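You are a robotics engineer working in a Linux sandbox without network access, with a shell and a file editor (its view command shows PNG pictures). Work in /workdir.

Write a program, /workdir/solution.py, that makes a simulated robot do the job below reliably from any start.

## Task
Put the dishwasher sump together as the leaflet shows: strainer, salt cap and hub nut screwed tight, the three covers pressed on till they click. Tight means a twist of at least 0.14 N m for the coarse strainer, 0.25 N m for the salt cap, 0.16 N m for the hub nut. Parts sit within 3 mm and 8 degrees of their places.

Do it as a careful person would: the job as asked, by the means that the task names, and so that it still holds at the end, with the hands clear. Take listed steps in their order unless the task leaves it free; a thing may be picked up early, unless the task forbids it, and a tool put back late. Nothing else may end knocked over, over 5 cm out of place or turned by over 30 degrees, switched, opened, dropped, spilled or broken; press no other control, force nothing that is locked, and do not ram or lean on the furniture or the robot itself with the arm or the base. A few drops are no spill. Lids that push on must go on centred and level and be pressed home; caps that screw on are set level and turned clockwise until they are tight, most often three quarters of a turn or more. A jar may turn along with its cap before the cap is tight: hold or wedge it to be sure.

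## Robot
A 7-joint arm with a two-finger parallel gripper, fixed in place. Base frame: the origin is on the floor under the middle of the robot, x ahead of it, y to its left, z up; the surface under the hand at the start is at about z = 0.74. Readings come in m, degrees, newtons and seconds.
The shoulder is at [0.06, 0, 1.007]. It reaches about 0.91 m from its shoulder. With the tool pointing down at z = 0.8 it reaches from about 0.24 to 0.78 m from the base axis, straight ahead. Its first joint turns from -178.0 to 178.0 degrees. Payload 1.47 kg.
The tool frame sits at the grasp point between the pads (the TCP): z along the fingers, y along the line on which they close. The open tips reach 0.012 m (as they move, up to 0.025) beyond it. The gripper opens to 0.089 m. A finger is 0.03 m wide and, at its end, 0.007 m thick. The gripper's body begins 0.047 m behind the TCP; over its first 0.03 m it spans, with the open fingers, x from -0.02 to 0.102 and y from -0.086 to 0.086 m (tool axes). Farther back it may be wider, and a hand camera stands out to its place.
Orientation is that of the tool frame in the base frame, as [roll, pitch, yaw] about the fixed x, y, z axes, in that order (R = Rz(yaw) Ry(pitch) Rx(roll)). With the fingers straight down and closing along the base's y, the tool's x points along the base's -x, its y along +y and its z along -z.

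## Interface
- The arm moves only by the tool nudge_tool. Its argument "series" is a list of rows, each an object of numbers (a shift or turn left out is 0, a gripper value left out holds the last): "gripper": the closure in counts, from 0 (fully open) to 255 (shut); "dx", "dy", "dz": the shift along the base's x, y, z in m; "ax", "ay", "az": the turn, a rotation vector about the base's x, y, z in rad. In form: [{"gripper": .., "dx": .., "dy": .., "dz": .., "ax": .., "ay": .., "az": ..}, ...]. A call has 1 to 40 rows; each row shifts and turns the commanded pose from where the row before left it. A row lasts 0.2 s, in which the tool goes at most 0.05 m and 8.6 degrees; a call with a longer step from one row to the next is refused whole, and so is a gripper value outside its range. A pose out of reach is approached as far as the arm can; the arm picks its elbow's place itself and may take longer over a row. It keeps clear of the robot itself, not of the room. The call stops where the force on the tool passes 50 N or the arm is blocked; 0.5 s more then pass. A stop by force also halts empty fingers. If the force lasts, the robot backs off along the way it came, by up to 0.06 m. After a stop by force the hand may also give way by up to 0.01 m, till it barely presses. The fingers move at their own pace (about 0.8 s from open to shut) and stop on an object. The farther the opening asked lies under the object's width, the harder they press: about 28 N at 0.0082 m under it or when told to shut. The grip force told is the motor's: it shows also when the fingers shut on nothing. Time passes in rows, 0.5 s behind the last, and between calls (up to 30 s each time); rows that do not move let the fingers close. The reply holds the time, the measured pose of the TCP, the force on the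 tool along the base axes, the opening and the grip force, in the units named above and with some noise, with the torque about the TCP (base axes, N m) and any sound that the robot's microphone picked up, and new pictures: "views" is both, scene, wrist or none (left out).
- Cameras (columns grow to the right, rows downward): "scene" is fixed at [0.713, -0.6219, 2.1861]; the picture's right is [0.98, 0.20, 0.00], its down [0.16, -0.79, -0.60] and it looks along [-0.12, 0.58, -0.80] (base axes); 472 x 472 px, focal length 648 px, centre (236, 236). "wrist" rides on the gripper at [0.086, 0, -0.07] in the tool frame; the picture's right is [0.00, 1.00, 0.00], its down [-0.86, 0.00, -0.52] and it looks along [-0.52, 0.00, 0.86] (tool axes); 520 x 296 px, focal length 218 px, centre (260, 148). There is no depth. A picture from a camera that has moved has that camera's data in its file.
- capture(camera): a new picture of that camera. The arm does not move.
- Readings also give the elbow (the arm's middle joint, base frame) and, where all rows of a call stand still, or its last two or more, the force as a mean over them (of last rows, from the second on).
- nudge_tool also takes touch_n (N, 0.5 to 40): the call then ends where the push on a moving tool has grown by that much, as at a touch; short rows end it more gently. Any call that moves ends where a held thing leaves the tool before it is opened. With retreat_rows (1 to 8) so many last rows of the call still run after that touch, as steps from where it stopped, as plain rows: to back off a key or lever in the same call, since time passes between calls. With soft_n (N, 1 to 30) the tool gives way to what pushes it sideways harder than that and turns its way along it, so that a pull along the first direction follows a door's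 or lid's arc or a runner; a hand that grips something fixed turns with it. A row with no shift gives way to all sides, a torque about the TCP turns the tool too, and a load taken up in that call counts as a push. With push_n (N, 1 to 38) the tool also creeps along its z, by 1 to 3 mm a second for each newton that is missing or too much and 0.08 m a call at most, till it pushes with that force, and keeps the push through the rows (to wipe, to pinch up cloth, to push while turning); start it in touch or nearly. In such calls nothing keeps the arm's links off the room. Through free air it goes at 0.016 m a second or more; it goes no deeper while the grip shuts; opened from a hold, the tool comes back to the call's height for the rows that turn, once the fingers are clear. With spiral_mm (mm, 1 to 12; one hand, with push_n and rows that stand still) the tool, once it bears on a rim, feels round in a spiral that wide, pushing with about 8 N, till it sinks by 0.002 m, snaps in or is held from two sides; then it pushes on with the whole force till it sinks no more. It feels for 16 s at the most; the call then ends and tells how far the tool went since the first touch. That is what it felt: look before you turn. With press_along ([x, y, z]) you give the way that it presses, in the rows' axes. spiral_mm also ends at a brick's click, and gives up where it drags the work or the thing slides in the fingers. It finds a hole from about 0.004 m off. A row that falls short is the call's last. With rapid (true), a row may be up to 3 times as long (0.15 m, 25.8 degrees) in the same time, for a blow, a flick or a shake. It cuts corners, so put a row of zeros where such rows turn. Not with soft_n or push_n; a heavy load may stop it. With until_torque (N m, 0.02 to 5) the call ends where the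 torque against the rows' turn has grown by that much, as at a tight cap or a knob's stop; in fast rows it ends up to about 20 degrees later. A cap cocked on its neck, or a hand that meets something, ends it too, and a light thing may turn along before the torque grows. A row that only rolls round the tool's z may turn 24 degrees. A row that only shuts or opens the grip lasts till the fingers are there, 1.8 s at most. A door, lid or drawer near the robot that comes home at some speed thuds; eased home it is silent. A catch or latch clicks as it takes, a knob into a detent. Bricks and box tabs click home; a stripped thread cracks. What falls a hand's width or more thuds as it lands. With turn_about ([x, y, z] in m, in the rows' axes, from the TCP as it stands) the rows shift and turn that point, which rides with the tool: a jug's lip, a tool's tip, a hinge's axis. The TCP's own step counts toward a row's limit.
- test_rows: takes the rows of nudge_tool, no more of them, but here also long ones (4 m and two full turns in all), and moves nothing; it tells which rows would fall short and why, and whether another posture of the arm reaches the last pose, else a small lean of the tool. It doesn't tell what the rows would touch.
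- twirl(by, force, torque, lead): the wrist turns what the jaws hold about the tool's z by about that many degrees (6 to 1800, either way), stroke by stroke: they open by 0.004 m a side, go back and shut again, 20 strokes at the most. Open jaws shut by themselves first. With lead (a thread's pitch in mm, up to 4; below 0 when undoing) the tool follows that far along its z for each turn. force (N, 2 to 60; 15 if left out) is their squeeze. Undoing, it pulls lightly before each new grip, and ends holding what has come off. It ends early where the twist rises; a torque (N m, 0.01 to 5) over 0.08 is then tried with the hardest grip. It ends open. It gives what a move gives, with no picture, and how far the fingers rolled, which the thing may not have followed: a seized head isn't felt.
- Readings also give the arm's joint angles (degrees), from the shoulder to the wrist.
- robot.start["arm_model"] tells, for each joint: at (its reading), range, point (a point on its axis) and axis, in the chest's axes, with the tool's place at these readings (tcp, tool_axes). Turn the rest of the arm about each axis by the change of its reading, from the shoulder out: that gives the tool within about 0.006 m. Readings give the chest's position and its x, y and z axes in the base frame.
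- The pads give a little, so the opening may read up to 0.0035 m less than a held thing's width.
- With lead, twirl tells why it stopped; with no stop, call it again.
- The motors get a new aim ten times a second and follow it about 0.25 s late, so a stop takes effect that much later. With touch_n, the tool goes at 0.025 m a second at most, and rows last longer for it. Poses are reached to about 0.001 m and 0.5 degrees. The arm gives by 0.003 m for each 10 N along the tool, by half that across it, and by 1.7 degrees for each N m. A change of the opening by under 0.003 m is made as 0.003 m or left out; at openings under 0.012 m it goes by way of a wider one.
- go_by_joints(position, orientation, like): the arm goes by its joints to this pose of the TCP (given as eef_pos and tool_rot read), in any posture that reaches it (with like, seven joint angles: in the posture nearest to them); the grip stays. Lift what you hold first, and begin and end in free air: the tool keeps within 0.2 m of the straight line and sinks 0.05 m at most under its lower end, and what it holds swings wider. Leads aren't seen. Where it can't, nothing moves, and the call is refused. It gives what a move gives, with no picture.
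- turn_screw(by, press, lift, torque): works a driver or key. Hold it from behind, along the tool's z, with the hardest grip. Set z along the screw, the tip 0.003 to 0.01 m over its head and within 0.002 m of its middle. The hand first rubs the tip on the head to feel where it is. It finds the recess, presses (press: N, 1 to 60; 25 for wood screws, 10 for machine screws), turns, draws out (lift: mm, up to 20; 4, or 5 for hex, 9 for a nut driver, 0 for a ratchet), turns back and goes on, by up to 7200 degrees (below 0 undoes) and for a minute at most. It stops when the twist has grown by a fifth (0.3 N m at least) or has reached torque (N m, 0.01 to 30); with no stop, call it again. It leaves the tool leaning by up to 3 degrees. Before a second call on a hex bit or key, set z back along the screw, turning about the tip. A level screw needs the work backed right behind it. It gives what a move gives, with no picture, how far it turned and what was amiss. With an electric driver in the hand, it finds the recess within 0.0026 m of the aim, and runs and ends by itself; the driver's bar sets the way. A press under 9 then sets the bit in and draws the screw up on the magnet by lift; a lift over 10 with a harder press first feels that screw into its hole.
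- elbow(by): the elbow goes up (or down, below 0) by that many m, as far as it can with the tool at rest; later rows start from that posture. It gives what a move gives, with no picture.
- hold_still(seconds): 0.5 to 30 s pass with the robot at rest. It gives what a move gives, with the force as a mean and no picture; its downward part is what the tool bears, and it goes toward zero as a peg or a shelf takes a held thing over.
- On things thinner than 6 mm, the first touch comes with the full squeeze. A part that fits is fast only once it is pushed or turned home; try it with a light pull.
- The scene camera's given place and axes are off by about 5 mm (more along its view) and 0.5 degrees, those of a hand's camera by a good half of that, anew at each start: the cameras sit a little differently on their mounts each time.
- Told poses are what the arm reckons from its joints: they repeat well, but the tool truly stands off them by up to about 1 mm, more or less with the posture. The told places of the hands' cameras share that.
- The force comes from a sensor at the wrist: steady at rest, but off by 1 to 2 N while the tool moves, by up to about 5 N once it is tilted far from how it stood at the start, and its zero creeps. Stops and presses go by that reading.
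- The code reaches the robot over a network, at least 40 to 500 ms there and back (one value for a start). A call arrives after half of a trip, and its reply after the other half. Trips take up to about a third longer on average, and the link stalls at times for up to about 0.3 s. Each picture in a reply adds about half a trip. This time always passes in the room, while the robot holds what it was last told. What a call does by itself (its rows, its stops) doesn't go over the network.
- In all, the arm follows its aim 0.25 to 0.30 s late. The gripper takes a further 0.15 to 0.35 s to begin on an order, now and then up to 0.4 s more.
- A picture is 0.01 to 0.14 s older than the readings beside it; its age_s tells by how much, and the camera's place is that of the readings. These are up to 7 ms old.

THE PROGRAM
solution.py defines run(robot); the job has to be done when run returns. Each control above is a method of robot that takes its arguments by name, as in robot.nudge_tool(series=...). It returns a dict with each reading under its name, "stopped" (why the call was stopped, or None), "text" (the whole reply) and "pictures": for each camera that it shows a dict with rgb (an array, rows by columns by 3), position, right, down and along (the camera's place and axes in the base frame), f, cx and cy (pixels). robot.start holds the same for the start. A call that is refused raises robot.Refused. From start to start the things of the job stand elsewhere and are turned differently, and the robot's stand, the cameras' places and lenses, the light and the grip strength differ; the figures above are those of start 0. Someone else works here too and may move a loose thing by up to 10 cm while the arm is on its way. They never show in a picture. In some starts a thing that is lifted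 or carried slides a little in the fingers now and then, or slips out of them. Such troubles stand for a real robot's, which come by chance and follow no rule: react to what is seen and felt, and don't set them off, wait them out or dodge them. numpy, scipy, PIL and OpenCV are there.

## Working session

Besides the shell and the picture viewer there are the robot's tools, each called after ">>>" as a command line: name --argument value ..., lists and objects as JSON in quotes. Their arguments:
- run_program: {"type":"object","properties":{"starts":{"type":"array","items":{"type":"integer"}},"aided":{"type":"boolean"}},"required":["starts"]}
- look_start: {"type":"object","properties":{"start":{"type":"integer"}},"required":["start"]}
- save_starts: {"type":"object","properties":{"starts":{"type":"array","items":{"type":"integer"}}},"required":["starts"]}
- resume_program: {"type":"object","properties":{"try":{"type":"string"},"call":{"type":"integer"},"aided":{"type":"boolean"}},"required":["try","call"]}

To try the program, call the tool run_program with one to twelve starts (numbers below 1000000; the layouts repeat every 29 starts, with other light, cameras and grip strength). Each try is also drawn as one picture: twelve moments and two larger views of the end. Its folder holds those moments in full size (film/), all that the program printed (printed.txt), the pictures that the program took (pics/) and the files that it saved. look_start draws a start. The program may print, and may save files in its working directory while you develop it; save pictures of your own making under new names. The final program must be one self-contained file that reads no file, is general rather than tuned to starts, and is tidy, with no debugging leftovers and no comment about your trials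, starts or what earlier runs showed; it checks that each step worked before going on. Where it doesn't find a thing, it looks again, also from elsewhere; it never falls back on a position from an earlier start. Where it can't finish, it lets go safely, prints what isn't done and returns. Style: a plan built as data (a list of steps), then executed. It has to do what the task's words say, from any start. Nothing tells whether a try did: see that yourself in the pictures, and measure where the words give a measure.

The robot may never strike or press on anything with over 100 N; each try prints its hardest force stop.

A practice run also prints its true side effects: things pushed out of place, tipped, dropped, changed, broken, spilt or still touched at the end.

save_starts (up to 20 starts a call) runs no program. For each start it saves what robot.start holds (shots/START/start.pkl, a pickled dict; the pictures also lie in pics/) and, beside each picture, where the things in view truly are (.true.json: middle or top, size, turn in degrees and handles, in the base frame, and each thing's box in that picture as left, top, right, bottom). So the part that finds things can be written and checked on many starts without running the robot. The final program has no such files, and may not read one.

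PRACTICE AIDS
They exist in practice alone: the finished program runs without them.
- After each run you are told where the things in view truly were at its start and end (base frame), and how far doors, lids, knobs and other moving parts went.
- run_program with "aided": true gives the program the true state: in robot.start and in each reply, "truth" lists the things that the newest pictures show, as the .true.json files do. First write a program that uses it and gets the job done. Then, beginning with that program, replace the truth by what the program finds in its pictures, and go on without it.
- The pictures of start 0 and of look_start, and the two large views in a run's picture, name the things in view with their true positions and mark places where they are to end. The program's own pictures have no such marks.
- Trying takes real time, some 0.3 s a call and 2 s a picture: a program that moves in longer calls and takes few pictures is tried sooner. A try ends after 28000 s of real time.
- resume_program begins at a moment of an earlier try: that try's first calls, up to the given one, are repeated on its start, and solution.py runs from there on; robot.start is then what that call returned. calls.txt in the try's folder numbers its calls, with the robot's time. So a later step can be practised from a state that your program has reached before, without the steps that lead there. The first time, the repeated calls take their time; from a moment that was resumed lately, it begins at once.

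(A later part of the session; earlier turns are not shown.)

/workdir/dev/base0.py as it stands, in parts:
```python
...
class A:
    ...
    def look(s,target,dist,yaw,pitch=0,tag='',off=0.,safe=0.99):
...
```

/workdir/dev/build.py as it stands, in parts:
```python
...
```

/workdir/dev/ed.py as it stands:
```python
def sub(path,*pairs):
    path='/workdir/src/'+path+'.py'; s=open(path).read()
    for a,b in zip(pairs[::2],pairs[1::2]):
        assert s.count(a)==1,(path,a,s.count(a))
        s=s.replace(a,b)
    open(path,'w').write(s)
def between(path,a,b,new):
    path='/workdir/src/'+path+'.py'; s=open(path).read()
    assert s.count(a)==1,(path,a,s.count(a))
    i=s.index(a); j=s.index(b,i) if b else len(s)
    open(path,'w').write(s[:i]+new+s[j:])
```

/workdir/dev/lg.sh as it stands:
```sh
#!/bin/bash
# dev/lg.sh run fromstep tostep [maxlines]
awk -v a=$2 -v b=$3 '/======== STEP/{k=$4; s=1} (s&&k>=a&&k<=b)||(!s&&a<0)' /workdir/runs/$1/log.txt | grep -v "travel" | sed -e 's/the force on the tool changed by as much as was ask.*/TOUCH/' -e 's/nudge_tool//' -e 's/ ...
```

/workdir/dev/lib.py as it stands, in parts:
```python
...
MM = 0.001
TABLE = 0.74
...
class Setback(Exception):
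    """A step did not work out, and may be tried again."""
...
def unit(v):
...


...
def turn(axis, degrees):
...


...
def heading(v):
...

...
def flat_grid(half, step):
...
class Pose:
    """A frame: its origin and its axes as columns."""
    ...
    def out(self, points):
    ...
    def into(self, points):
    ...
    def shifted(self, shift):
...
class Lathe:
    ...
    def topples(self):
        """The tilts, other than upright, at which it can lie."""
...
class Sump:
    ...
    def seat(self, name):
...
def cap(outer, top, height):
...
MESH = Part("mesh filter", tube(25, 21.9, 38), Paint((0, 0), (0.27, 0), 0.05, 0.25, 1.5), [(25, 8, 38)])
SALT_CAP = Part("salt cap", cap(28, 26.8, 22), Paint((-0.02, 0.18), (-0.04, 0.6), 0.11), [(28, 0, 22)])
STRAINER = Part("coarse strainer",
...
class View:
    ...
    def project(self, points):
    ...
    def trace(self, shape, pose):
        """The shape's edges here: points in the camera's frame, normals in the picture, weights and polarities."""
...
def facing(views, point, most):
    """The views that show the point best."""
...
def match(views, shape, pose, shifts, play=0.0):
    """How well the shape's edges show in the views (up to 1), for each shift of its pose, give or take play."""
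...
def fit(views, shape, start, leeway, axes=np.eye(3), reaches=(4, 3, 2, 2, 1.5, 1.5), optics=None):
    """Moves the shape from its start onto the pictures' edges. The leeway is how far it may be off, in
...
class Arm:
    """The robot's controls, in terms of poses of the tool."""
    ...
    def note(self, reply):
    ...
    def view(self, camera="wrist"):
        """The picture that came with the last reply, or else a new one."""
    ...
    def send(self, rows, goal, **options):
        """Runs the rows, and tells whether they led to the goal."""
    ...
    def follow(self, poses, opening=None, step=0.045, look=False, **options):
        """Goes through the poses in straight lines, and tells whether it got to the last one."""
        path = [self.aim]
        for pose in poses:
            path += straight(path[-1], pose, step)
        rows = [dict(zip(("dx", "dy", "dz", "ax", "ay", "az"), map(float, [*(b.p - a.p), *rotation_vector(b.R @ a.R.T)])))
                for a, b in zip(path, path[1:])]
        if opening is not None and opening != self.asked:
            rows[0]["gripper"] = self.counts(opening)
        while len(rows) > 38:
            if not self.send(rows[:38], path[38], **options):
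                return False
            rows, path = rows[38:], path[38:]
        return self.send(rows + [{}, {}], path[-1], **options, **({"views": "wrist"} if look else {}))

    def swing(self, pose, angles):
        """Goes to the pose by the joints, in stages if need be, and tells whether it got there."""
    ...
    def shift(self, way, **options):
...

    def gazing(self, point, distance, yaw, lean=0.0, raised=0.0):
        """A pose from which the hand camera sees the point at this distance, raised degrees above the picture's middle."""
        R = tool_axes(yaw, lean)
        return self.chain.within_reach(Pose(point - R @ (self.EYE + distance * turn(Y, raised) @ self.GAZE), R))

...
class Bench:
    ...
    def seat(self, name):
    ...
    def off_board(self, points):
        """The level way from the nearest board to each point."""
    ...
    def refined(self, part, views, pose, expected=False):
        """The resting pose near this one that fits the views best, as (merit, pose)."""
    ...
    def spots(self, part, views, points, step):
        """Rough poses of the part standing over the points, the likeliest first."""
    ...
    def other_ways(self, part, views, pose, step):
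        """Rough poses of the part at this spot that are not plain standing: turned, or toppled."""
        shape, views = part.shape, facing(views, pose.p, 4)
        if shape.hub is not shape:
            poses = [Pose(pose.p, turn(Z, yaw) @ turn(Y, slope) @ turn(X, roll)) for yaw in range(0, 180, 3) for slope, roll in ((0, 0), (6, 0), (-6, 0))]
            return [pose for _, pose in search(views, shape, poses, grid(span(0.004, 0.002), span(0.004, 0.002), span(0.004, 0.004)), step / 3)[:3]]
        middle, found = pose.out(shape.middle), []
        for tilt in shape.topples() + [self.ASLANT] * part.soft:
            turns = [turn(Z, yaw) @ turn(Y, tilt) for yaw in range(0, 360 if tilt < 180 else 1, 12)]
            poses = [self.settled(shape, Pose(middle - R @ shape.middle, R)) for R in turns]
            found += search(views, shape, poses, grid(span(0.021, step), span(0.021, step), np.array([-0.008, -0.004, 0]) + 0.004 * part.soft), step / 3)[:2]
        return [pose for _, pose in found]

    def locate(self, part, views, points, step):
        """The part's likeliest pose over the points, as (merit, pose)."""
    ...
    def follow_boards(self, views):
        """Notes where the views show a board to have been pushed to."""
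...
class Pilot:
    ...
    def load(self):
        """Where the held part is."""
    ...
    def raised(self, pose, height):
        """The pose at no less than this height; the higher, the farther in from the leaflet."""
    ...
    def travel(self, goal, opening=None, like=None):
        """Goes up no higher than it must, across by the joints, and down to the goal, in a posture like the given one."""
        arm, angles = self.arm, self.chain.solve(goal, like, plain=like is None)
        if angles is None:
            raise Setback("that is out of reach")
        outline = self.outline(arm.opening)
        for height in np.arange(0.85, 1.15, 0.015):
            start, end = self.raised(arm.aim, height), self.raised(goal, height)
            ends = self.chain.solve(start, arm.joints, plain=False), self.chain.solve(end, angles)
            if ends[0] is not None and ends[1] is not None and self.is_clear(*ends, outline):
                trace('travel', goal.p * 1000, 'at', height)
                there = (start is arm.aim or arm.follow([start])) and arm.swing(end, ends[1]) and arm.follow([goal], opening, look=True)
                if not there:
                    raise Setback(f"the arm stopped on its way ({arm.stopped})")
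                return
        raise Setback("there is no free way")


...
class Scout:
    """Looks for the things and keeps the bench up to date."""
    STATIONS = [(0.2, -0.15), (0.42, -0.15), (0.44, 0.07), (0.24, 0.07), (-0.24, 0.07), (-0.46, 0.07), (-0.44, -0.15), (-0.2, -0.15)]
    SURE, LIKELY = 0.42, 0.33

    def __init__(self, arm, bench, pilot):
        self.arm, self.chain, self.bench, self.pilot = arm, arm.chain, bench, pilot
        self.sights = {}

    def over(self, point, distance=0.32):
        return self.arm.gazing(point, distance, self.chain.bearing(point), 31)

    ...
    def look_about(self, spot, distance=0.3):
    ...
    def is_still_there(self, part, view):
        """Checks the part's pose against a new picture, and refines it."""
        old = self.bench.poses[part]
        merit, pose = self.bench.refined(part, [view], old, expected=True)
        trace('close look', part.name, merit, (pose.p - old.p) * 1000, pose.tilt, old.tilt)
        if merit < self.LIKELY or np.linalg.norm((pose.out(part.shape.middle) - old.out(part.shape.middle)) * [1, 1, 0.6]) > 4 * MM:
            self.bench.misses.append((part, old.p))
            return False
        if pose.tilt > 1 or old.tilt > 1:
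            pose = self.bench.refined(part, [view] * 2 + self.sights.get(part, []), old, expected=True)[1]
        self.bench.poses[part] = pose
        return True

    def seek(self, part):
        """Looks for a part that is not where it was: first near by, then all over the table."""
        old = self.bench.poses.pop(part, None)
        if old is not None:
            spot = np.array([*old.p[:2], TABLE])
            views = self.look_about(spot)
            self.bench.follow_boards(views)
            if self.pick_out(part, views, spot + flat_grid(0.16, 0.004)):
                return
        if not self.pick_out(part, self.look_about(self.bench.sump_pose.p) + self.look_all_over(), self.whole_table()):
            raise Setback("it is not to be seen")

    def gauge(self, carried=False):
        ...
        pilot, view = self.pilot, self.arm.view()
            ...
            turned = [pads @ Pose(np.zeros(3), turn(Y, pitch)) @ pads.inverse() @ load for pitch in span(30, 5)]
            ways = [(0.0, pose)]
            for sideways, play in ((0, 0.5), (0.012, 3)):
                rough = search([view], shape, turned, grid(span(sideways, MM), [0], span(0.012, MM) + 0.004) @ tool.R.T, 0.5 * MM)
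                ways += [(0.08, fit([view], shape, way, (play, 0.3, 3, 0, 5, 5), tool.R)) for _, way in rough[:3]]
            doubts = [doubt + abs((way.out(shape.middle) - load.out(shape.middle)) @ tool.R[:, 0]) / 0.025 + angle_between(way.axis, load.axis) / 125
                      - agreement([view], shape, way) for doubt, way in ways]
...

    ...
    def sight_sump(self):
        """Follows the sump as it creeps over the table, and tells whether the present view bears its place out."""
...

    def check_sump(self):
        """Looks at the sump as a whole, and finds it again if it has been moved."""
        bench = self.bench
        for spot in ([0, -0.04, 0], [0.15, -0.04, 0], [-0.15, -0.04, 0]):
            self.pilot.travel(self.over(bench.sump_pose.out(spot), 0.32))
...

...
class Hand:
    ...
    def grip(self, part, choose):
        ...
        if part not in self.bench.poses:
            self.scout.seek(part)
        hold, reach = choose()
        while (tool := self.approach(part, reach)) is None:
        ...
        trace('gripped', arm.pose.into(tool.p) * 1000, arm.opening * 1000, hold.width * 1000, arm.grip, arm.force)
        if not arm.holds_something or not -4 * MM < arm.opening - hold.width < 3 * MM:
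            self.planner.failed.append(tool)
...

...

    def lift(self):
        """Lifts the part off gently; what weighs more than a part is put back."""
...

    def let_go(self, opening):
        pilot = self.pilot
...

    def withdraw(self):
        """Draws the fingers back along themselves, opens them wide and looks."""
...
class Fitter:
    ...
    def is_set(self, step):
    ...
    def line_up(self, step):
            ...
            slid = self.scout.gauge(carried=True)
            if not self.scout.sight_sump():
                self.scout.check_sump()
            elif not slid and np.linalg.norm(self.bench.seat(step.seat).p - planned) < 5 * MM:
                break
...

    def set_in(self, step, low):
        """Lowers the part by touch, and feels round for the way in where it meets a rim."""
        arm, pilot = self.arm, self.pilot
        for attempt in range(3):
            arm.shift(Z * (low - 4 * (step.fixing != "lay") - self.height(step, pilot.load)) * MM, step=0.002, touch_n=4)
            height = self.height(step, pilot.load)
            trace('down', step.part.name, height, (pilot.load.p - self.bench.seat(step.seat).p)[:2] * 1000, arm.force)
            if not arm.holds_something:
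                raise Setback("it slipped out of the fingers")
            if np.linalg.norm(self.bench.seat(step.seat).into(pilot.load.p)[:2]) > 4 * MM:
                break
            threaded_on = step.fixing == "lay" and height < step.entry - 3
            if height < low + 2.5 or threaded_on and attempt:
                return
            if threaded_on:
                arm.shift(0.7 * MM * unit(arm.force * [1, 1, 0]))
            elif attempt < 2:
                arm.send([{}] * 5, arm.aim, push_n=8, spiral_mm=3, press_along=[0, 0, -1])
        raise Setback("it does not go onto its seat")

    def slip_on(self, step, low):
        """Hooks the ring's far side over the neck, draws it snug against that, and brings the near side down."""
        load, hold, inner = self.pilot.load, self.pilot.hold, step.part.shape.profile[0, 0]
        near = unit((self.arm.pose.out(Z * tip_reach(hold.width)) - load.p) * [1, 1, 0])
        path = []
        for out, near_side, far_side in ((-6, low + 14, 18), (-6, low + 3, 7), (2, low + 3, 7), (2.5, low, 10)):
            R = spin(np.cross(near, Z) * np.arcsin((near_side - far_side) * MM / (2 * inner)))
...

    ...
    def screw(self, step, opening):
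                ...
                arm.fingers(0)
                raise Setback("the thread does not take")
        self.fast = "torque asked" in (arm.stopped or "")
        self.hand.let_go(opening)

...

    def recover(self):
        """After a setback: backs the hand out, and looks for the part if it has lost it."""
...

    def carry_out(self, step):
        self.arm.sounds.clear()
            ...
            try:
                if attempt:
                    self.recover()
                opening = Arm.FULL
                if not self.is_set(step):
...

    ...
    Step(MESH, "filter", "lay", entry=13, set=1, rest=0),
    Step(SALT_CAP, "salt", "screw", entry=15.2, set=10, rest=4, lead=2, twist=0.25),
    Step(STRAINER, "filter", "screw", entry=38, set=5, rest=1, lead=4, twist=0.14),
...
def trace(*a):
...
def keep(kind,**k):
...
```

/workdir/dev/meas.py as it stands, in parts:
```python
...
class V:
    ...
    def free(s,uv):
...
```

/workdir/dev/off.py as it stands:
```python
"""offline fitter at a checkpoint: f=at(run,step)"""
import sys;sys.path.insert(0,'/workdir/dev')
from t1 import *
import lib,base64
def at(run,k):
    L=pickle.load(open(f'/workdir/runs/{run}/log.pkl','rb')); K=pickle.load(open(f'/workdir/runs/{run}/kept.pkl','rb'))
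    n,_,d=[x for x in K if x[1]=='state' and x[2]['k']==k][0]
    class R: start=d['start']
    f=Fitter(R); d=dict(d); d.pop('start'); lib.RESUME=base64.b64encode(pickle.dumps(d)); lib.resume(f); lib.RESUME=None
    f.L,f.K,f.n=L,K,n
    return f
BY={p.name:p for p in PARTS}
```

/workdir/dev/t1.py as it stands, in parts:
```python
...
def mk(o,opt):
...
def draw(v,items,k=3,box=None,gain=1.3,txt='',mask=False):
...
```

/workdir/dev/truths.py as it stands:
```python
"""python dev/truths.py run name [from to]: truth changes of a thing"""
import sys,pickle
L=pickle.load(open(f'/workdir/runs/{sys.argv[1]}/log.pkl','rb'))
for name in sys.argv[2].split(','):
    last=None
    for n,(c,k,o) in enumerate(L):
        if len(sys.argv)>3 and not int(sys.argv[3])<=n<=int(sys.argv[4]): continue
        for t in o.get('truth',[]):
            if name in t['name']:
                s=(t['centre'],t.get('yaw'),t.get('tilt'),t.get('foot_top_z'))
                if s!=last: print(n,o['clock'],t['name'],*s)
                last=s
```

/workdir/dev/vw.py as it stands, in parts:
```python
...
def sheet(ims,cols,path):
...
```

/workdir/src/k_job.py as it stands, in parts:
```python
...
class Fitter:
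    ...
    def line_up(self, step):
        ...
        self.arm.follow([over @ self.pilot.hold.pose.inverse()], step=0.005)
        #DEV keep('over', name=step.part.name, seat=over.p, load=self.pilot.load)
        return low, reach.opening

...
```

```bash
cd /workdir && cat > /tmp/t8.py <<'EOF'
import pickle,glob,numpy as np,re
for d in sorted(glob.glob('/workdir/runs/037_*'))[2:]:
    L=pickle.load(open(d+'/log.pkl','rb'))
    for n,(c,k,r) in enumerate(L):
        if c=='twirl':
            ex=[l for l in r['text'].splitlines() if l.startswith(('fingers','strokes','stopped'))]
            print(d[-2:],n,k['torque'].__round__(2),np.round(L[n-1][2]['joint angles'])[[2,4,6]],'->',np.round(r['joint angles'])[[2,4,6]],round(r['clock']-L[n-1][2]['clock']),round((r['eef_pos'][2]-L[n-1][2]['eef_pos'][2])*1e3,1),' '.join(ex)[16:75])
EOF
python /tmp/t8.py; cat runs/037_*/log.txt | grep "\] down" | awk '{n=""; for(i=3;i<=NF;i++){ if($i ~ /^-?[0-9]/){h=$i;break}; n=n" "$i}; a[n]=a[n]" "sprintf("%.1f",h)} END{for(k in a) print k":"a[k]}' | cut -c1-170
```

```text
63 210 0.38 [ 0.  0. 45.] -> [ 1. -2. 46.] 52 -4.1 720.0 strokes: 6
63 211 0.38 [ 1. -2. 46.] -> [-37.  16. 113.] 28 -2.4 279.0 strokes: 4 stopped: the twist at the wrist rose to th
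63 227 0.27 [1. 0. 3.] -> [  10.   -0. -108.] 49 -3.0 356.0 strokes: 6 stopped: the twist at the wrist rose to th
63 302 0.29 [-1.  0. -0.] -> [10. -2.  1.] 54 -3.1 720.0 strokes: 6
63 303 0.29 [10. -2.  1.] -> [13. -2.  2.] 55 -2.3 720.0 strokes: 6
63 304 0.29 [13. -2.  2.] -> [15. -3.  0.] 64 -2.2 700.0 strokes: 7 stopped: the twist at the wrist rose to th
64 217 0.38 [ 2. -2. 44.] -> [-10.   4.  40.] 53 -5.6 720.0 strokes: 6
64 218 0.38 [-10.   4.  40.] -> [-13.   5.  54.] 27 -1.2 175.0 strokes: 4 stopped: the twist at the wrist rose to th
64 233 0.27 [ 4. -2.  5.] -> [10. -4. 23.] 38 -4.0 348.0 strokes: 5 stopped: the twist at the wrist rose to th
64 298 0.29 [ 2. -1.  1.] -> [12. -7.  5.] 53 -3.1 720.0 strokes: 6
64 299 0.29 [12. -7.  5.] -> [15. -8.  6.] 54 -3.5 720.0 strokes: 6
64 300 0.29 [15. -8.  6.] -> [16. -9.  6.] 61 -3.2 700.0 strokes: 7 stopped: the twist at the wrist rose to th
65 212 0.38 [-0.  0. 48.] -> [-21.  12.  39.] 51 -5.2 720.0 strokes: 6
65 213 0.38 [-21.  12.  39.] -> [-12.   7.  -1.] 26 -1.2 177.0 strokes: 4 stopped: the twist at the wrist rose to th
65 255 0.27 [ 3.  1. -5.] -> [12. -1. 12.] 40 -3.4 354.0 strokes: 5 stopped: the twist at the wrist rose to th
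65 323 0.29 [-0. -0.  1.] -> [11. -5.  4.] 52 -3.9 720.0 strokes: 6
65 324 0.29 [11. -5.  4.] -> [14. -7.  5.] 53 -3.3 720.0 strokes: 6
65 325 0.29 [14. -7.  5.] -> [16. -8.  4.] 62 -3.4 700.0 strokes: 7 stopped: the twist at the wrist rose to th
66 243 0.38 [  2.  -2. -47.] -> [-21.  16. 122.] 43 -6.3 720.0 strokes: 5
66 244 0.38 [-21.  16. 122.] -> [-10.   8.  82.] 25 -2.0 179.0 strokes: 3 stopped: the twist at the wrist rose to th
66 260 0.27 [ 1. -1.  2.] -> [-23.  14. 121.] 28 -5.0 320.0 strokes: 4 stopped: the twist at the wrist rose to th
66 353 0.29 [ 1. -1. -0.] -> [10. -7.  3.] 53 -4.1 720.0 strokes: 6
66 354 0.29 [10. -7.  3.] -> [12. -8.  4.] 54 -4.1 720.0 strokes: 6
66 355 0.29 [12. -8.  4.] -> [12. -9.  4.] 62 -2.6 710.0 strokes: 7 stopped: the twist at the wrist rose to th
67 231 0.38 [  1.  -2. -49.] -> [-20.  11. 122.] 43 -5.0 720.0 strokes: 5
67 232 0.38 [-20.  11. 122.] -> [-12.   5.  81.] 25 -0.5 190.0 strokes: 3 stopped: the twist at the wrist rose to th
67 248 0.27 [-1.  0.  2.] -> [10. -4. 11.] 45 -4.1 343.0 strokes: 6 stopped: the twist at the wrist rose to th
67 322 0.29 [ 1. -0. -2.] -> [12. -6.  2.] 53 -3.3 720.0 strokes: 6
67 323 0.29 [12. -6.  2.] -> [16. -9.  4.] 52 -3.8 720.0 strokes: 6
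67 324 0.29 [16. -9.  4.] -> [ 18. -10.  -3.] 62 -3.5 700.0 strokes: 7 stopped: the twist at the wrist rose to th
70 212 0.38 [  3.  -1. -49.] -> [-20.  14. 122.] 42 -4.7 720.0 strokes: 5
70 213 0.38 [-20.  14. 122.] -> [-12.   9.  86.] 25 -0.5 190.0 strokes: 3 stopped: the twist at the wrist rose to th
70 256 0.27 [ 1. -2.  4.] -> [ 8. -4. 13.] 37 -3.9 343.0 strokes: 5 stopped: the twist at the wrist rose to th
70 317 0.29 [ 1. -1.  1.] -> [10. -6.  4.] 53 -2.7 720.0 strokes: 6
70 318 0.29 [10. -6.  4.] -> [13. -7.  5.] 55 -2.9 720.0 strokes: 6
70 319 0.29 [13. -7.  5.] -> [14. -8.  2.] 62 -3.5 700.0 strokes: 7 stopped: the twist at the wrist rose to th
76 195 0.38 [  2.  -2. -50.] -> [-21.  14. 119.] 42 -3.8 720.0 strokes: 5
76 196 0.38 [-21.  14. 119.] -> [-1.  1. 34.] 37 -1.9 318.0 strokes: 4 stopped: the twist at the wrist rose to th
76 252 0.27 [-0.  1. -2.] -> [-98.  82. 176.] 39 -1.1 196.0 strokes: 7 stopped: the arm has no room for the strok
82 234 0.38 [-1. -1. 49.] -> [-7.  2. 49.] 52 -5.3 720.0 strokes: 6
82 235 0.38 [-7.  2. 49.] -> [-0. -1.  7.] 27 -1.0 192.0 strokes: 4 stopped: the twist at the wrist rose to th
82 251 0.27 [-1.  0.  3.] -> [ 7. -2. 19.] 37 -3.5 349.0 strokes: 5 stopped: the twist at the wrist rose to th
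82 325 0.29 [ 1. -0.  1.] -> [-30.  15. 172.] 43 -3.4 720.0 strokes: 5
82 326 0.29 [-30.  15. 172.] -> [-19.  10. 175.] 52 -3.0 720.0 strokes: 5
82 327 0.29 [-19.  10. 175.] -> [12. -5.  6.] 70 -3.0 700.0 strokes: 7 stopped: the twist at the wrist rose to th
 valve cap: 0.9 0.7 1.2 3.6 1.4 1.5 0.8 1.0 1.0 1.8
 float dome: 5.9 1.3 2.1 4.4 1.8 3.1 2.8 2.3 1.9 2.3 2.7 3.0
 spray arm: 86.7 70.0 70.3 69.2 90.4 79.9 69.6 70.0 69.7 89.5 69.7
 pump cover: 1.3 5.0 1.0 2.0 1.8 0.9 0.9 5.5 0.7 1.5 4.8 0.8 6.2 1.8
 flood float: 1.9 1.9 7.8 1.7 0.7 1.7 11.1 10.4 24.1 0.5 2.0 0.4 0.0
 hub nut: 101.6 103.5 101.4 101.2 101.3 101.3 101.6 101.0
 pump impeller: 16.9 16.0 15.4 14.8 15.2 14.6 1.3 0.4 1.1 15.1 1.0 0.7 0.9 0.8
 thrust washer: 94.4 94.8 95.0 94.1 94.7 94.9 95.0 94.7
 valve ball: 2.8 3.2 3.1 4.1 3.2 4.4 3.4 3.5 3.4 3.1
 mesh filter: 1.1 0.9 0.9 0.8 0.7 1.4 12.1 -0.5 1.5 1.1 12.0 0.6 0.8
 bearing ring: 64.6 88.0 88.1 64.4 88.5 89.0 64.3 64.2 88.2 63.8 88.5 88.6
 coarse strainer: 3.7 4.7 4.3 5.9 4.1 4.3 5.0 38.5 6.1 38.9 6.1 4.2 4.4
 salt cap: 15.2 14.7 14.4 17.9 14.5 13.6 20.0 18.8 20.3 20.6 21.0 21.1 25.9 21.0 25.2 20.6 21.0 11.4 11.6 19.6 12.9 12.4 11.8 11.2 10.9 11.4 13.2 9.8 11.8 11.9
```

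```bash
cd /workdir && dev/lg.sh 037_start64 8 8 32 | cut -c1-170; grep -A3 "down mesh filter 12" runs/037_start82/log.txt | cut -c1-200; python dev/truths.py 037_start64 "salt cap" 190 215
```

```text
[189] ======== STEP 8 salt cap clock 395.90
[189] plan salt cap lean 0.00 [4. 0. 26.6] 0.67 70.00
[192] close look salt cap 0.35 [-0.6 0.9 -0.] 0.00 0.00
[195] gripped [-0.6 0.3 0.9] 58.50 56.00 28.00 [0.1 -0.4 0.1]
[195] gauge salt cap 0.38 [0.5 0.2 -0.1] [-0. -0.7 -0.] 
[196] lifted True [-0. -0.2 -0.1]
[199] gauge salt cap 0.31 [-0. 0.1 -0.] [-0. -0.5 -0.] 
[199] sump now 0.72 [-0.3 0.4 -0.] 0.15
[201] {'touch_n': 4} -> [507.2 288.7 824.9] F [2.1, 1.7, -0.7] Tz 0.02 w 56.70 24.70 [] row 4: TOUCH
[201] down salt cap 19.64 [1.9 2.7] [2.1 1.7 -0.7]
[202] {'push_n': 8, 'spiral_mm': 3} -> [504.9 287.5 818.2] F [0.92, 0.13, 6.88] Tz 0.01 w 54.90 27.00 ['the tool went since the first touch: [-0.0019, -0.0014, -0.0063]']
[203] {'touch_n': 4} -> [504.9 287.5 818.2] F [-0.2, -0.7, 0.7] Tz 0.00 w 54.90 27.20 [] row 3: TOUCH
[203] down salt cap 12.94 [-0.4 1.4] [-0.2 -0.7 0.7]
[204] {'push_n': 8, 'spiral_mm': 3} -> [500.8 282.6 817.6] F [-0.06, -1.34, 7.07] Tz 0.05 w 54.90 27.30 ['the tool went since the first touch: [-0.0041, -0.0048, -0.0009]
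[205] {'touch_n': 4} -> [500.8 282.7 817.6] F [0.4, -0.7, 0.3] Tz 0.03 w 54.90 26.40 [] row 2: TOUCH
[205] down salt cap 12.40 [-4.2 -3.4] [0.4 -0.7 0.3]
[205] SETBACK salt cap it does not go onto its seat
[209] gauge salt cap 0.84 [0.1 0.5 0.9] [-0. -0.2 -0.3] 
[209] sump now 0.39 [-1.7 -2.7 0.] 0.54
[212] sump now 0.80 [-1.1 -3.6 0.] -1.77
[214] gauge salt cap 0.81 [0. -0.1 0.] [-0. 0.1 -0.3] 
[214] sump now 0.70 [-0.3 -0.5 -0.] -0.24
[216] {'touch_n': 4} -> [500.7 281.5 818.] F [0.0, -0.5, 0.4] Tz 0.02 w 54.90 26.20 [] row 6: TOUCH
[216] down salt cap 11.80 [0.5 0.5] [0. -0.5 0.4]
[217] twirl {'by': 720, 'force': 20, 'torque': 0.38, 'lead': 2} -> [505.5 279.2 812.4] F [-0.12, -0.48, -0.18] Tz 0.01 w 69.20 0.10 ['fingers rolled: 720.0', 'strokes: 6'
[217] twirled 6.21 [-0.1 -0.5 -0.2]
[218] twirl {'by': 720, 'force': 20, 'torque': 0.38, 'lead': 2} -> [504.6 278.4 811.2] F [-0.21, -0.5, -0.23] Tz 0.01 w 69.20 0.00 ['fingers rolled: 175.0', 'strokes: 4',
[218] twirled 5.03 [-0.2 -0.5 -0.2]
[221] sump now 0.73 [-0.7 -1.6 -0.] -0.36
[221] ON SEAT salt cap 0.76 0.76 [-0.5 0.5 3.1] 3.95
[202] down mesh filter 12.00 [0.1 0.5] [-1.3 -0.2  0.3]
[203]     nudge_tool {'push_n': 8, 'spiral_mm': 3} -> [411.1 339.8 818.7] F [-0.74, -0.2, 6.85] Tz -0.01 w 48.80 25.40 ['the tool went since the first touch: [-0.0029, -0.0042, 0.0002]'] row 5: it san
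[204] down mesh filter 0.60 [-2.5 -4. ] [-0.1  0.3 -0.1]
[204] SETBACK mesh filter it does not go onto its seat
190 398.2 salt cap seal [0.512, 0.287, 0.78] -72.0 0 [0.778, 0.782]
190 398.2 salt cap [0.7, 0.328, 0.76] 39.0 20 [0.736, 0.783]
191 400.3 salt cap seal [0.512, 0.287, 0.78] -72.0 0 [0.778, 0.782]
191 400.3 salt cap [0.7, 0.328, 0.76] 39.0 20 [0.736, 0.783]
192 402.0 salt cap seal [0.512, 0.287, 0.78] -72.0 0 [0.778, 0.782]
192 402.0 salt cap [0.7, 0.328, 0.76] 39.0 20 [0.736, 0.783]
193 403.4 salt cap seal [0.512, 0.287, 0.78] -72.0 0 [0.778, 0.782]
193 403.4 salt cap [0.7, 0.328, 0.76] 39.0 20 [0.736, 0.783]
194 406.3 salt cap seal [0.512, 0.287, 0.78] -72.0 0 [0.778, 0.782]
194 406.3 salt cap [0.7, 0.328, 0.76] 39.0 20 [0.736, 0.783]
195 408.2 salt cap seal [0.512, 0.287, 0.78] -72.0 0 [0.778, 0.782]
195 408.2 salt cap [0.701, 0.327, 0.76] 38.0 20 [0.736, 0.784]
196 410.4 salt cap seal [0.512, 0.287, 0.78] -72.0 0 [0.778, 0.782]
196 410.4 salt cap [0.7, 0.327, 0.776] 38.0 20 [0.752, 0.8]
197 412.0 salt cap seal [0.512, 0.287, 0.78] -72.0 0 [0.778, 0.782]
197 412.0 salt cap [0.692, 0.322, 0.846] 38.0 20 [0.822, 0.87]
198 414.2 salt cap seal [0.512, 0.287, 0.78] -72.0 0 [0.778, 0.782]
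198 414.2 salt cap [0.511, 0.285, 0.845] -8.0 20 [0.821, 0.869]
199 415.5 salt cap seal [0.512, 0.287, 0.78] -72.0 0 [0.778, 0.782]
199 415.5 salt cap [0.511, 0.284, 0.817] -8.0 20 [0.793, 0.841]
200 417.4 salt cap seal [0.512, 0.287, 0.78] -72.0 0 [0.778, 0.782]
200 417.4 salt cap [0.513, 0.287, 0.805] -6.0 14 [0.785, 0.825]
201 418.8 salt cap seal [0.512, 0.287, 0.78] -72.0 0 [0.778, 0.782]
201 418.8 salt cap [0.513, 0.287, 0.804] -6.0 13 [0.785, 0.824]
202 426.2 salt cap seal [0.511, 0.287, 0.78] -72.0 0 [0.778, 0.782]
202 426.2 salt cap [0.512, 0.286, 0.8] -5.0 0 [0.789, 0.812]
203 427.4 salt cap seal [0.511, 0.287, 0.78] -72.0 0 [0.778, 0.782]
203 427.4 salt cap [0.512, 0.286, 0.8] -5.0 0 [0.789, 0.811]
204 444.7 salt cap seal [0.508, 0.282, 0.78] -74.0 0 [0.778, 0.782]
204 444.7 salt cap [0.508, 0.281, 0.8] -6.0 0 [0.789, 0.812]
205 445.8 salt cap seal [0.507, 0.282, 0.78] -74.0 0 [0.778, 0.782]
205 445.8 salt cap [0.508, 0.281, 0.8] -6.0 0 [0.789, 0.811]
206 448.1 salt cap seal [0.507, 0.281, 0.78] -74.0 0 [0.778, 0.782]
206 448.1 salt cap [0.508, 0.28, 0.82] -6.0 0 [0.809, 0.831]
207 449.4 salt cap seal [0.507, 0.281, 0.78] -74.0 0 [0.778, 0.782]
207 449.4 salt cap [0.508, 0.281, 0.847] -6.0 0 [0.836, 0.858]
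208 450.4 salt cap seal [0.507, 0.281, 0.78] -74.0 0 [0.778, 0.782]
208 450.4 salt cap [0.513, 0.285, 0.848] -3.0 1 [0.836, 0.86]
209 451.7 salt cap seal [0.507, 0.281, 0.78] -74.0 0 [0.778, 0.782]
209 451.7 salt cap [0.512, 0.284, 0.819] -3.0 1 [0.807, 0.831]
210 453.2 salt cap seal [0.507, 0.281, 0.78] -74.0 0 [0.778, 0.782]
210 453.2 salt cap [0.512, 0.284, 0.848] -3.0 1 [0.836, 0.86]
211 455.0 salt cap seal [0.507, 0.281, 0.78] -74.0 0 [0.778, 0.782]
211 455.0 salt cap [0.429, 0.346, 0.943] 56.0 29 [0.917, 0.969]
212 456.3 salt cap seal [0.507, 0.281, 0.78] -74.0 0 [0.778, 0.782]
212 456.3 salt cap [0.429, 0.347, 0.943] 56.0 29 [0.917, 0.969]
213 458.2 salt cap seal [0.507, 0.281, 0.78] -74.0 0 [0.778, 0.782]
213 458.2 salt cap [0.508, 0.281, 0.848] 2.0 1 [0.836, 0.86]
214 459.5 salt cap seal [0.507, 0.281, 0.78] -74.0 0 [0.778, 0.782]
214 459.5 salt cap [0.507, 0.28, 0.82] 2.0 1 [0.808, 0.832]
215 461.4 salt cap seal [0.507, 0.281, 0.78] -74.0 0 [0.778, 0.782]
215 461.4 salt cap [0.507, 0.28, 0.808] 2.0 1 [0.796, 0.82]
```

```bash
cd /workdir && cat > dev/closelooks.py <<'EOF'
import pickle,glob,sys,re,numpy as np
M={};bad=[]
for b in sys.argv[1:]:
  for d in sorted(glob.glob(f'/workdir/runs/{b}_*')):
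    L=pickle.load(open(d+'/log.pkl','rb'))
    for l in open(d+'/log.txt'):
        m=re.match(r'\[(\d+)\] close look (.*?) (-?\d\.\d+) \[(.*)\] ([\d.]+) ([\d.]+)',l)
        if not m: continue
        n=int(m[1]); t=next((t for t in L[n][2].get('truth',[]) if t['name']==m[2]),None)
        if not t or float(m[3])<0.25: continue
        if abs(t['tilt']-float(m[5]))>6 and 'ball' not in m[2] and not ('mesh' in m[2] or 'float'==m[2][-5:]) or ('mesh' in m[2] or 'float'==m[2][-5:]) and min(abs(t['tilt']-float(m[5])),abs(180-t['tilt']-float(m[5])))>6: bad.append((d[-11:],n,m[2],m[3],m[5],t['tilt']))
        else: M.setdefault(m[2],[]).append(float(m[3]))
for k,v in M.items(): print(k,len(v),np.sort(v)[:6].round(2),np.median(v))
for b in bad: print(b)
EOF
python dev/closelooks.py 032 037; grep "seen salt cap" runs/037_start64/log.txt; python dev/pics.py 037_start64 192 2 1
```

```text
pump impeller 18 [0.58 0.59 0.62 0.63 0.63 0.64] 0.665
flood float 20 [0.6  0.73 0.74 0.82 0.84 0.85] 0.86
valve ball 18 [0.79 0.8  0.8  0.81 0.83 0.84] 0.86
pump cover 18 [0.77 0.77 0.84 0.85 0.87 0.88] 0.9
float dome 18 [0.4  0.61 0.61 0.62 0.63 0.63] 0.67
valve cap 18 [0.82 0.82 0.82 0.85 0.85 0.86] 0.885
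salt cap seal 56 [0.54 0.56 0.57 0.58 0.59 0.59] 0.69
mesh filter 17 [0.59 0.67 0.67 0.68 0.68 0.68] 0.75
salt cap 19 [0.61 0.65 0.68 0.69 0.69 0.7 ] 0.81
coarse strainer 25 [0.59 0.6  0.61 0.62 0.63 0.63] 0.66
bearing ring 13 [0.78 0.78 0.79 0.81 0.81 0.81] 0.82
spray arm 13 [0.58 0.58 0.66 0.68 0.68 0.69] 0.69
thrust washer 11 [0.61 0.64 0.71 0.76 0.76 0.77] 0.77
hub nut 17 [0.28 0.38 0.7  0.7  0.72 0.72] 0.8
('032_start30', 289, 'thrust washer', '0.79', '9.27', 22)
('032_start37', 219, 'salt cap seal', '0.52', '23.85', 17)
('032_start37', 238, 'salt cap seal', '0.53', '24.97', 17)
('032_start41', 145, 'salt cap seal', '0.40', '0.00', 10)
('032_start41', 316, 'bearing ring', '0.64', '18.74', 26)
('037_start61', 248, 'spray arm', '0.39', '13.01', 5)
('037_start64', 192, 'salt cap', '0.35', '0.00', 20)
('037_start65', 283, 'spray arm', '0.53', '7.95', 0)
('037_start66', 168, 'salt cap seal', '0.51', '0.00', 10)
('037_start67', 157, 'salt cap seal', '0.44', '0.00', 11)
('037_start67', 269, 'spray arm', '0.33', '21.78', 0)
('037_start70', 146, 'salt cap seal', '0.45', '0.00', 10)
('037_start70', 278, 'spray arm', '0.64', '11.14', 0)
('037_start82', 146, 'salt cap seal', '0.53', '0.00', 11)
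('037_start82', 158, 'salt cap seal', '0.48', '0.00', 11)
[25] seen salt cap seal 0.84 [556.9 148.8 760.6] 0.00
[25] seen salt cap 0.48 [698.2 326.1 752. ] 0.00
[151] seen salt cap seal 0.81 [568.1 144.6 760.6] 18.00
1
```

```bash
cd /workdir && cat > /tmp/t9.py <<'EOF'
import sys;sys.path.insert(0,'/workdir/dev')
from off import *
f=at('037_start64',8); L=f.L; b=f.bench; part=SALT_CAP
old=b.poses.pop(part); print(old.p,old.tilt, b.off_board(old.p[None])*1000, [(q.p,heading(q.R[:,0])) for _,q in b.boards])
print([t for t in L[192][2]['truth'] if 'board' in t['name']])
S=facing([mk(L[n][2],f.arm.optics) for n in range(4,26) if 'wrist' in L[n][2].get('pictures',{})],old.p,3)
v=mk(L[192][2],f.arm.optics); spot=np.array([*old.p[:2],TABLE])
for views in (S,[v]+S,[v]):
    sp=b.spots(part,views,spot+flat_grid(0.04,0.004),0.004); print([(round(b.refined(part,views,q)[0],2),round(q.tilt),round(b.refined(part,views,q)[1].tilt)) for q in sp[:6]])
    m,p=b.locate(part,views,spot+flat_grid(0.04,0.004),0.004); print(m,p.p,p.tilt)
sheet([draw(u,[(part.shape,old,(0,255,255))],3,(u.project(old.out(part.shape.middle)),60),gain=1.3) for u in [v]+S],4,'/workdir/v/a.png')
EOF
python /tmp/t9.py
```

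```text
[0.7  0.32 0.75] 0.0 [[0. 0. 0.]] [(array([0.68, 0.16, 0.74]), -47.42840328090366), (array([0.26, 0.59, 0.74]), -44.89249328776428)]
[{'name': 'spray arm board', 'centre': [0.681, 0.156, 0.752], 'size': [0.24, 0.28, 0.024], 'yaw': -47.0, 'tilt': 0, 'foot_top_z': [0.74, 0.764]}]
[(np.float64(0.52), 0, 0), (np.float64(0.21), 23, 25), (np.float64(0.2), 16, 16), (np.float64(0.12), 0, 0), (np.float64(0.08), 24, 25), (np.float64(0.09), 19, 22)]
0.5187317229414461 [0.7  0.33 0.75] 0.0
[(np.float64(0.73), 0, 17), (np.float64(0.14), 20, 19), (np.float64(0.09), 24, 24), (np.float64(0.06), 17, 17), (np.float64(0.12), 0, 0), (np.float64(0.08), 0, 0)]
0.7254665659768488 [0.7  0.32 0.75] 16.88801899469601
[(np.float64(0.76), 0, 16), (np.float64(0.15), 24, 21), (np.float64(0.18), 20, 21), (np.float64(0.11), 17, 15), (np.float64(0.07), 16, 14), (np.float64(0.1), 0, 0)]
0.7635507995202224 [0.7  0.32 0.75] 15.98624588533018
```

```bash
cd /workdir && cat runs/037_start{65,70,66,82,61,63,64,67}/log.txt | grep "sump now" | awk '{print $4}' | sort -n | head -8 | tr '\n' ' '; cat > /tmp/e5.py <<'EOF'
import sys;sys.path.insert(0,'/workdir/dev')
from ed import *
sub('g_world','''        for tilt in shape.topples() + [self.ASLANT] * part.soft:''','''        for tilt in shape.topples() + [self.ASLANT] * (shape.least_tilt < self.ASLANT):''',
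'np.array([-0.008, -0.004, 0]) + 0.004 * part.soft)','np.array([-0.008, -0.004, 0]) + 0.004 * (tilt < 45))',
'not plain standing: turned, or toppled."""','not plain standing: turned, leaning or toppled."""')
sub('j_scout','    SURE, LIKELY = 0.42, 0.33','    PLAIN, SURE, LIKELY = 0.55, 0.42, 0.33','        self.sights = {}','        self.sights, self.doubted = {}, set()',
'''        """Checks the part's pose against a new picture, and refines it."""''','''        """Checks the part's pose against a new picture, and refines it. A poor match is not trusted before a second look."""''',
'''            return False
        if pose.tilt > 1''','''            return False
        if merit < self.PLAIN and part not in self.doubted:
            self.doubted.add(part)
            return False
        if pose.tilt > 1''','''            views = self.look_about(spot)
            self.bench.follow_boards(views)''','''            views = [self.arm.view()] + self.look_about(spot)
            self.bench.follow_boards(views)''',
'''    def check_sump(self):
        """Looks at the sump as a whole, and finds it again if it has been moved."""
        bench = self.bench
''','''    def check_sump(self):
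        """Looks at the sump as a whole, and finds it again if it has been moved."""
        bench = self.bench
''',
'''                ways += [(0.08, fit([view], shape, way, (play, 0.3, 3, 0, 5, 5), tool.R)) for _, way in rough[:3]]
''','''                fits = [fit([view], shape, way, (play, 0.3, 3, 0, 5, 5), tool.R) for _, way in rough[:3]]
                ways += [(0.08, way) for way in fits if np.linalg.norm(view.project(way.out(ends)) - view.project(pose.out(ends)), axis=1).max() > 2]
''','''            ways = [(0.0, pose)]
''','''            ways, ends = [(0.0, pose)], [0 * Z, shape.height * Z]
''')
sub('c_parts','cap(28, 26.8, 22)','cap(28, 27, 22)')
sub('e_arm','''    def gazing(''','''    def unwind(self):
        """Turns the hand back and raises the elbow, after twirling has wound the arm up."""
        self.follow([self.aim @ Pose(np.zeros(3), turn(Z, -0.8 * self.joints[6]))])
        self.note(self.robot.elbow(by=0.3))
        self.aim = self.pose

    def gazing(''')
sub('i_pilot','''        outline = self.outline(arm.opening)
''','''        if abs(arm.joints[2]) > 55:
            arm.follow([self.raised(arm.aim, 0.98)])
            arm.unwind()
        outline = self.outline(arm.opening)
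''')
between('k_job','    def lift(self):','    def let_go','''    def comes_up(self, rise):
        """Lifts the held part gently, and tells whether it came free. What weighs more than a part is put back."""
        arm, start = self.arm, self.arm.aim
        for _ in range(3):
            up = arm.follow([start.shifted(rise * Z)], step=0.004, touch_n=10)
            heavy = self.idle[2] - arm.force[2] > 3
            if up or heavy or not arm.holds_something:
                break
        #DEV trace('lifted', up, arm.force - self.idle)
        if not arm.holds_something:
            self.planner.failed.append(start)
            raise Setback("it slipped out of the fingers")
        if heavy or not up:
            arm.follow([start], step=0.004, touch_n=20)
        return up and not heavy

    def lift(self):
        if not self.comes_up(0.016):
            self.planner.failed.append(self.arm.aim)
            self.let_go(min(Arm.FULL, self.arm.opening + 0.014))
            raise Setback("it did not come up")

''')
between('k_job','    def set_in','    def slip_on','''    def set_in(self, step, low):
        """Lowers the part by touch, and feels round for the way in where it meets a rim."""
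        arm, pilot = self.arm, self.pilot
        for attempt in range(3):
            arm.shift(Z * (low - 4 * (step.fixing != "lay") - self.height(step, pilot.load)) * MM, step=0.002, touch_n=4)
            height = self.height(step, pilot.load)
            #DEV trace('down', step.part.name, height, (pilot.load.p - self.bench.seat(step.seat).p)[:2] * 1000, arm.force)
            if not arm.holds_something:
                raise Setback("it slipped out of the fingers")
            threaded_on = step.fixing == "lay" and height < step.entry - 3
            if height < low + (6.5 if attempt else 2.5) or threaded_on and attempt:
                return
            if threaded_on:
                arm.shift(0.7 * MM * unit(arm.force * [1, 1, 0]))
            elif attempt < 2 and np.linalg.norm(self.bench.seat(step.seat).into(pilot.load.p)[:2]) < 4 * MM:
                arm.send([{}] * 5, arm.aim, push_n=8, spiral_mm=3, press_along=[0, 0, -1])
            else:
                break
        self.take_off(step, "it does not go onto its seat")

    def take_off(self, step, why):
        """Lifts the part off for another try, unless its seat turns out to hold it."""
        if self.hand.comes_up(max(step.entry + 6 - self.height(step, self.pilot.load), 10) * MM):
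            raise Setback(why)

''')
sub('k_job','''                raise Setback("the thread does not take")
''','''                self.take_off(step, "the thread does not take")
''','''        #DEV keep('over',''','''        self.hand.idle = self.arm.force
        #DEV keep('over',''','arm.opening - hold.width < 3 * MM','arm.opening - hold.width < 2 * MM','entry=15.2, set=10, rest=4','entry=15.2, set=11.3, rest=4',
'''        self.scout.sight_sump()
        scout, seat''','''        if not self.scout.sight_sump():
            self.scout.check_sump()
        scout, seat''','''                if attempt:
                    self.recover()
''','''                if attempt:
                    self.recover(step)
''')
between('k_job','    def recover','    def carry_out','''    def recover(self, step):
        """After a setback: unless the part is still held, backs the hand out and looks where the part is."""
        arm, lost = self.arm, self.pilot.part
        if not (lost and arm.holds_something):
            self.hand.let_go(min(Arm.FULL, arm.opening + 0.014))
            self.hand.withdraw()
            if lost or not self.is_set(step):
                self.scout.seek(step.part)

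''')
sub('k_job','''            scout.seek(part)
            raise Setback("it is not on its seat")''','''            self.bench.poses[part] = Pose(seat.p + 0.1 * Z)
            raise Setback("it is not on its seat")''') if 0 else None
EOF
python /tmp/e5.py && python dev/resume.py 037_start76 9 10
```

```text
0.39 0.52 0.52 0.53 0.54 0.54 0.54 0.55 call 199
```

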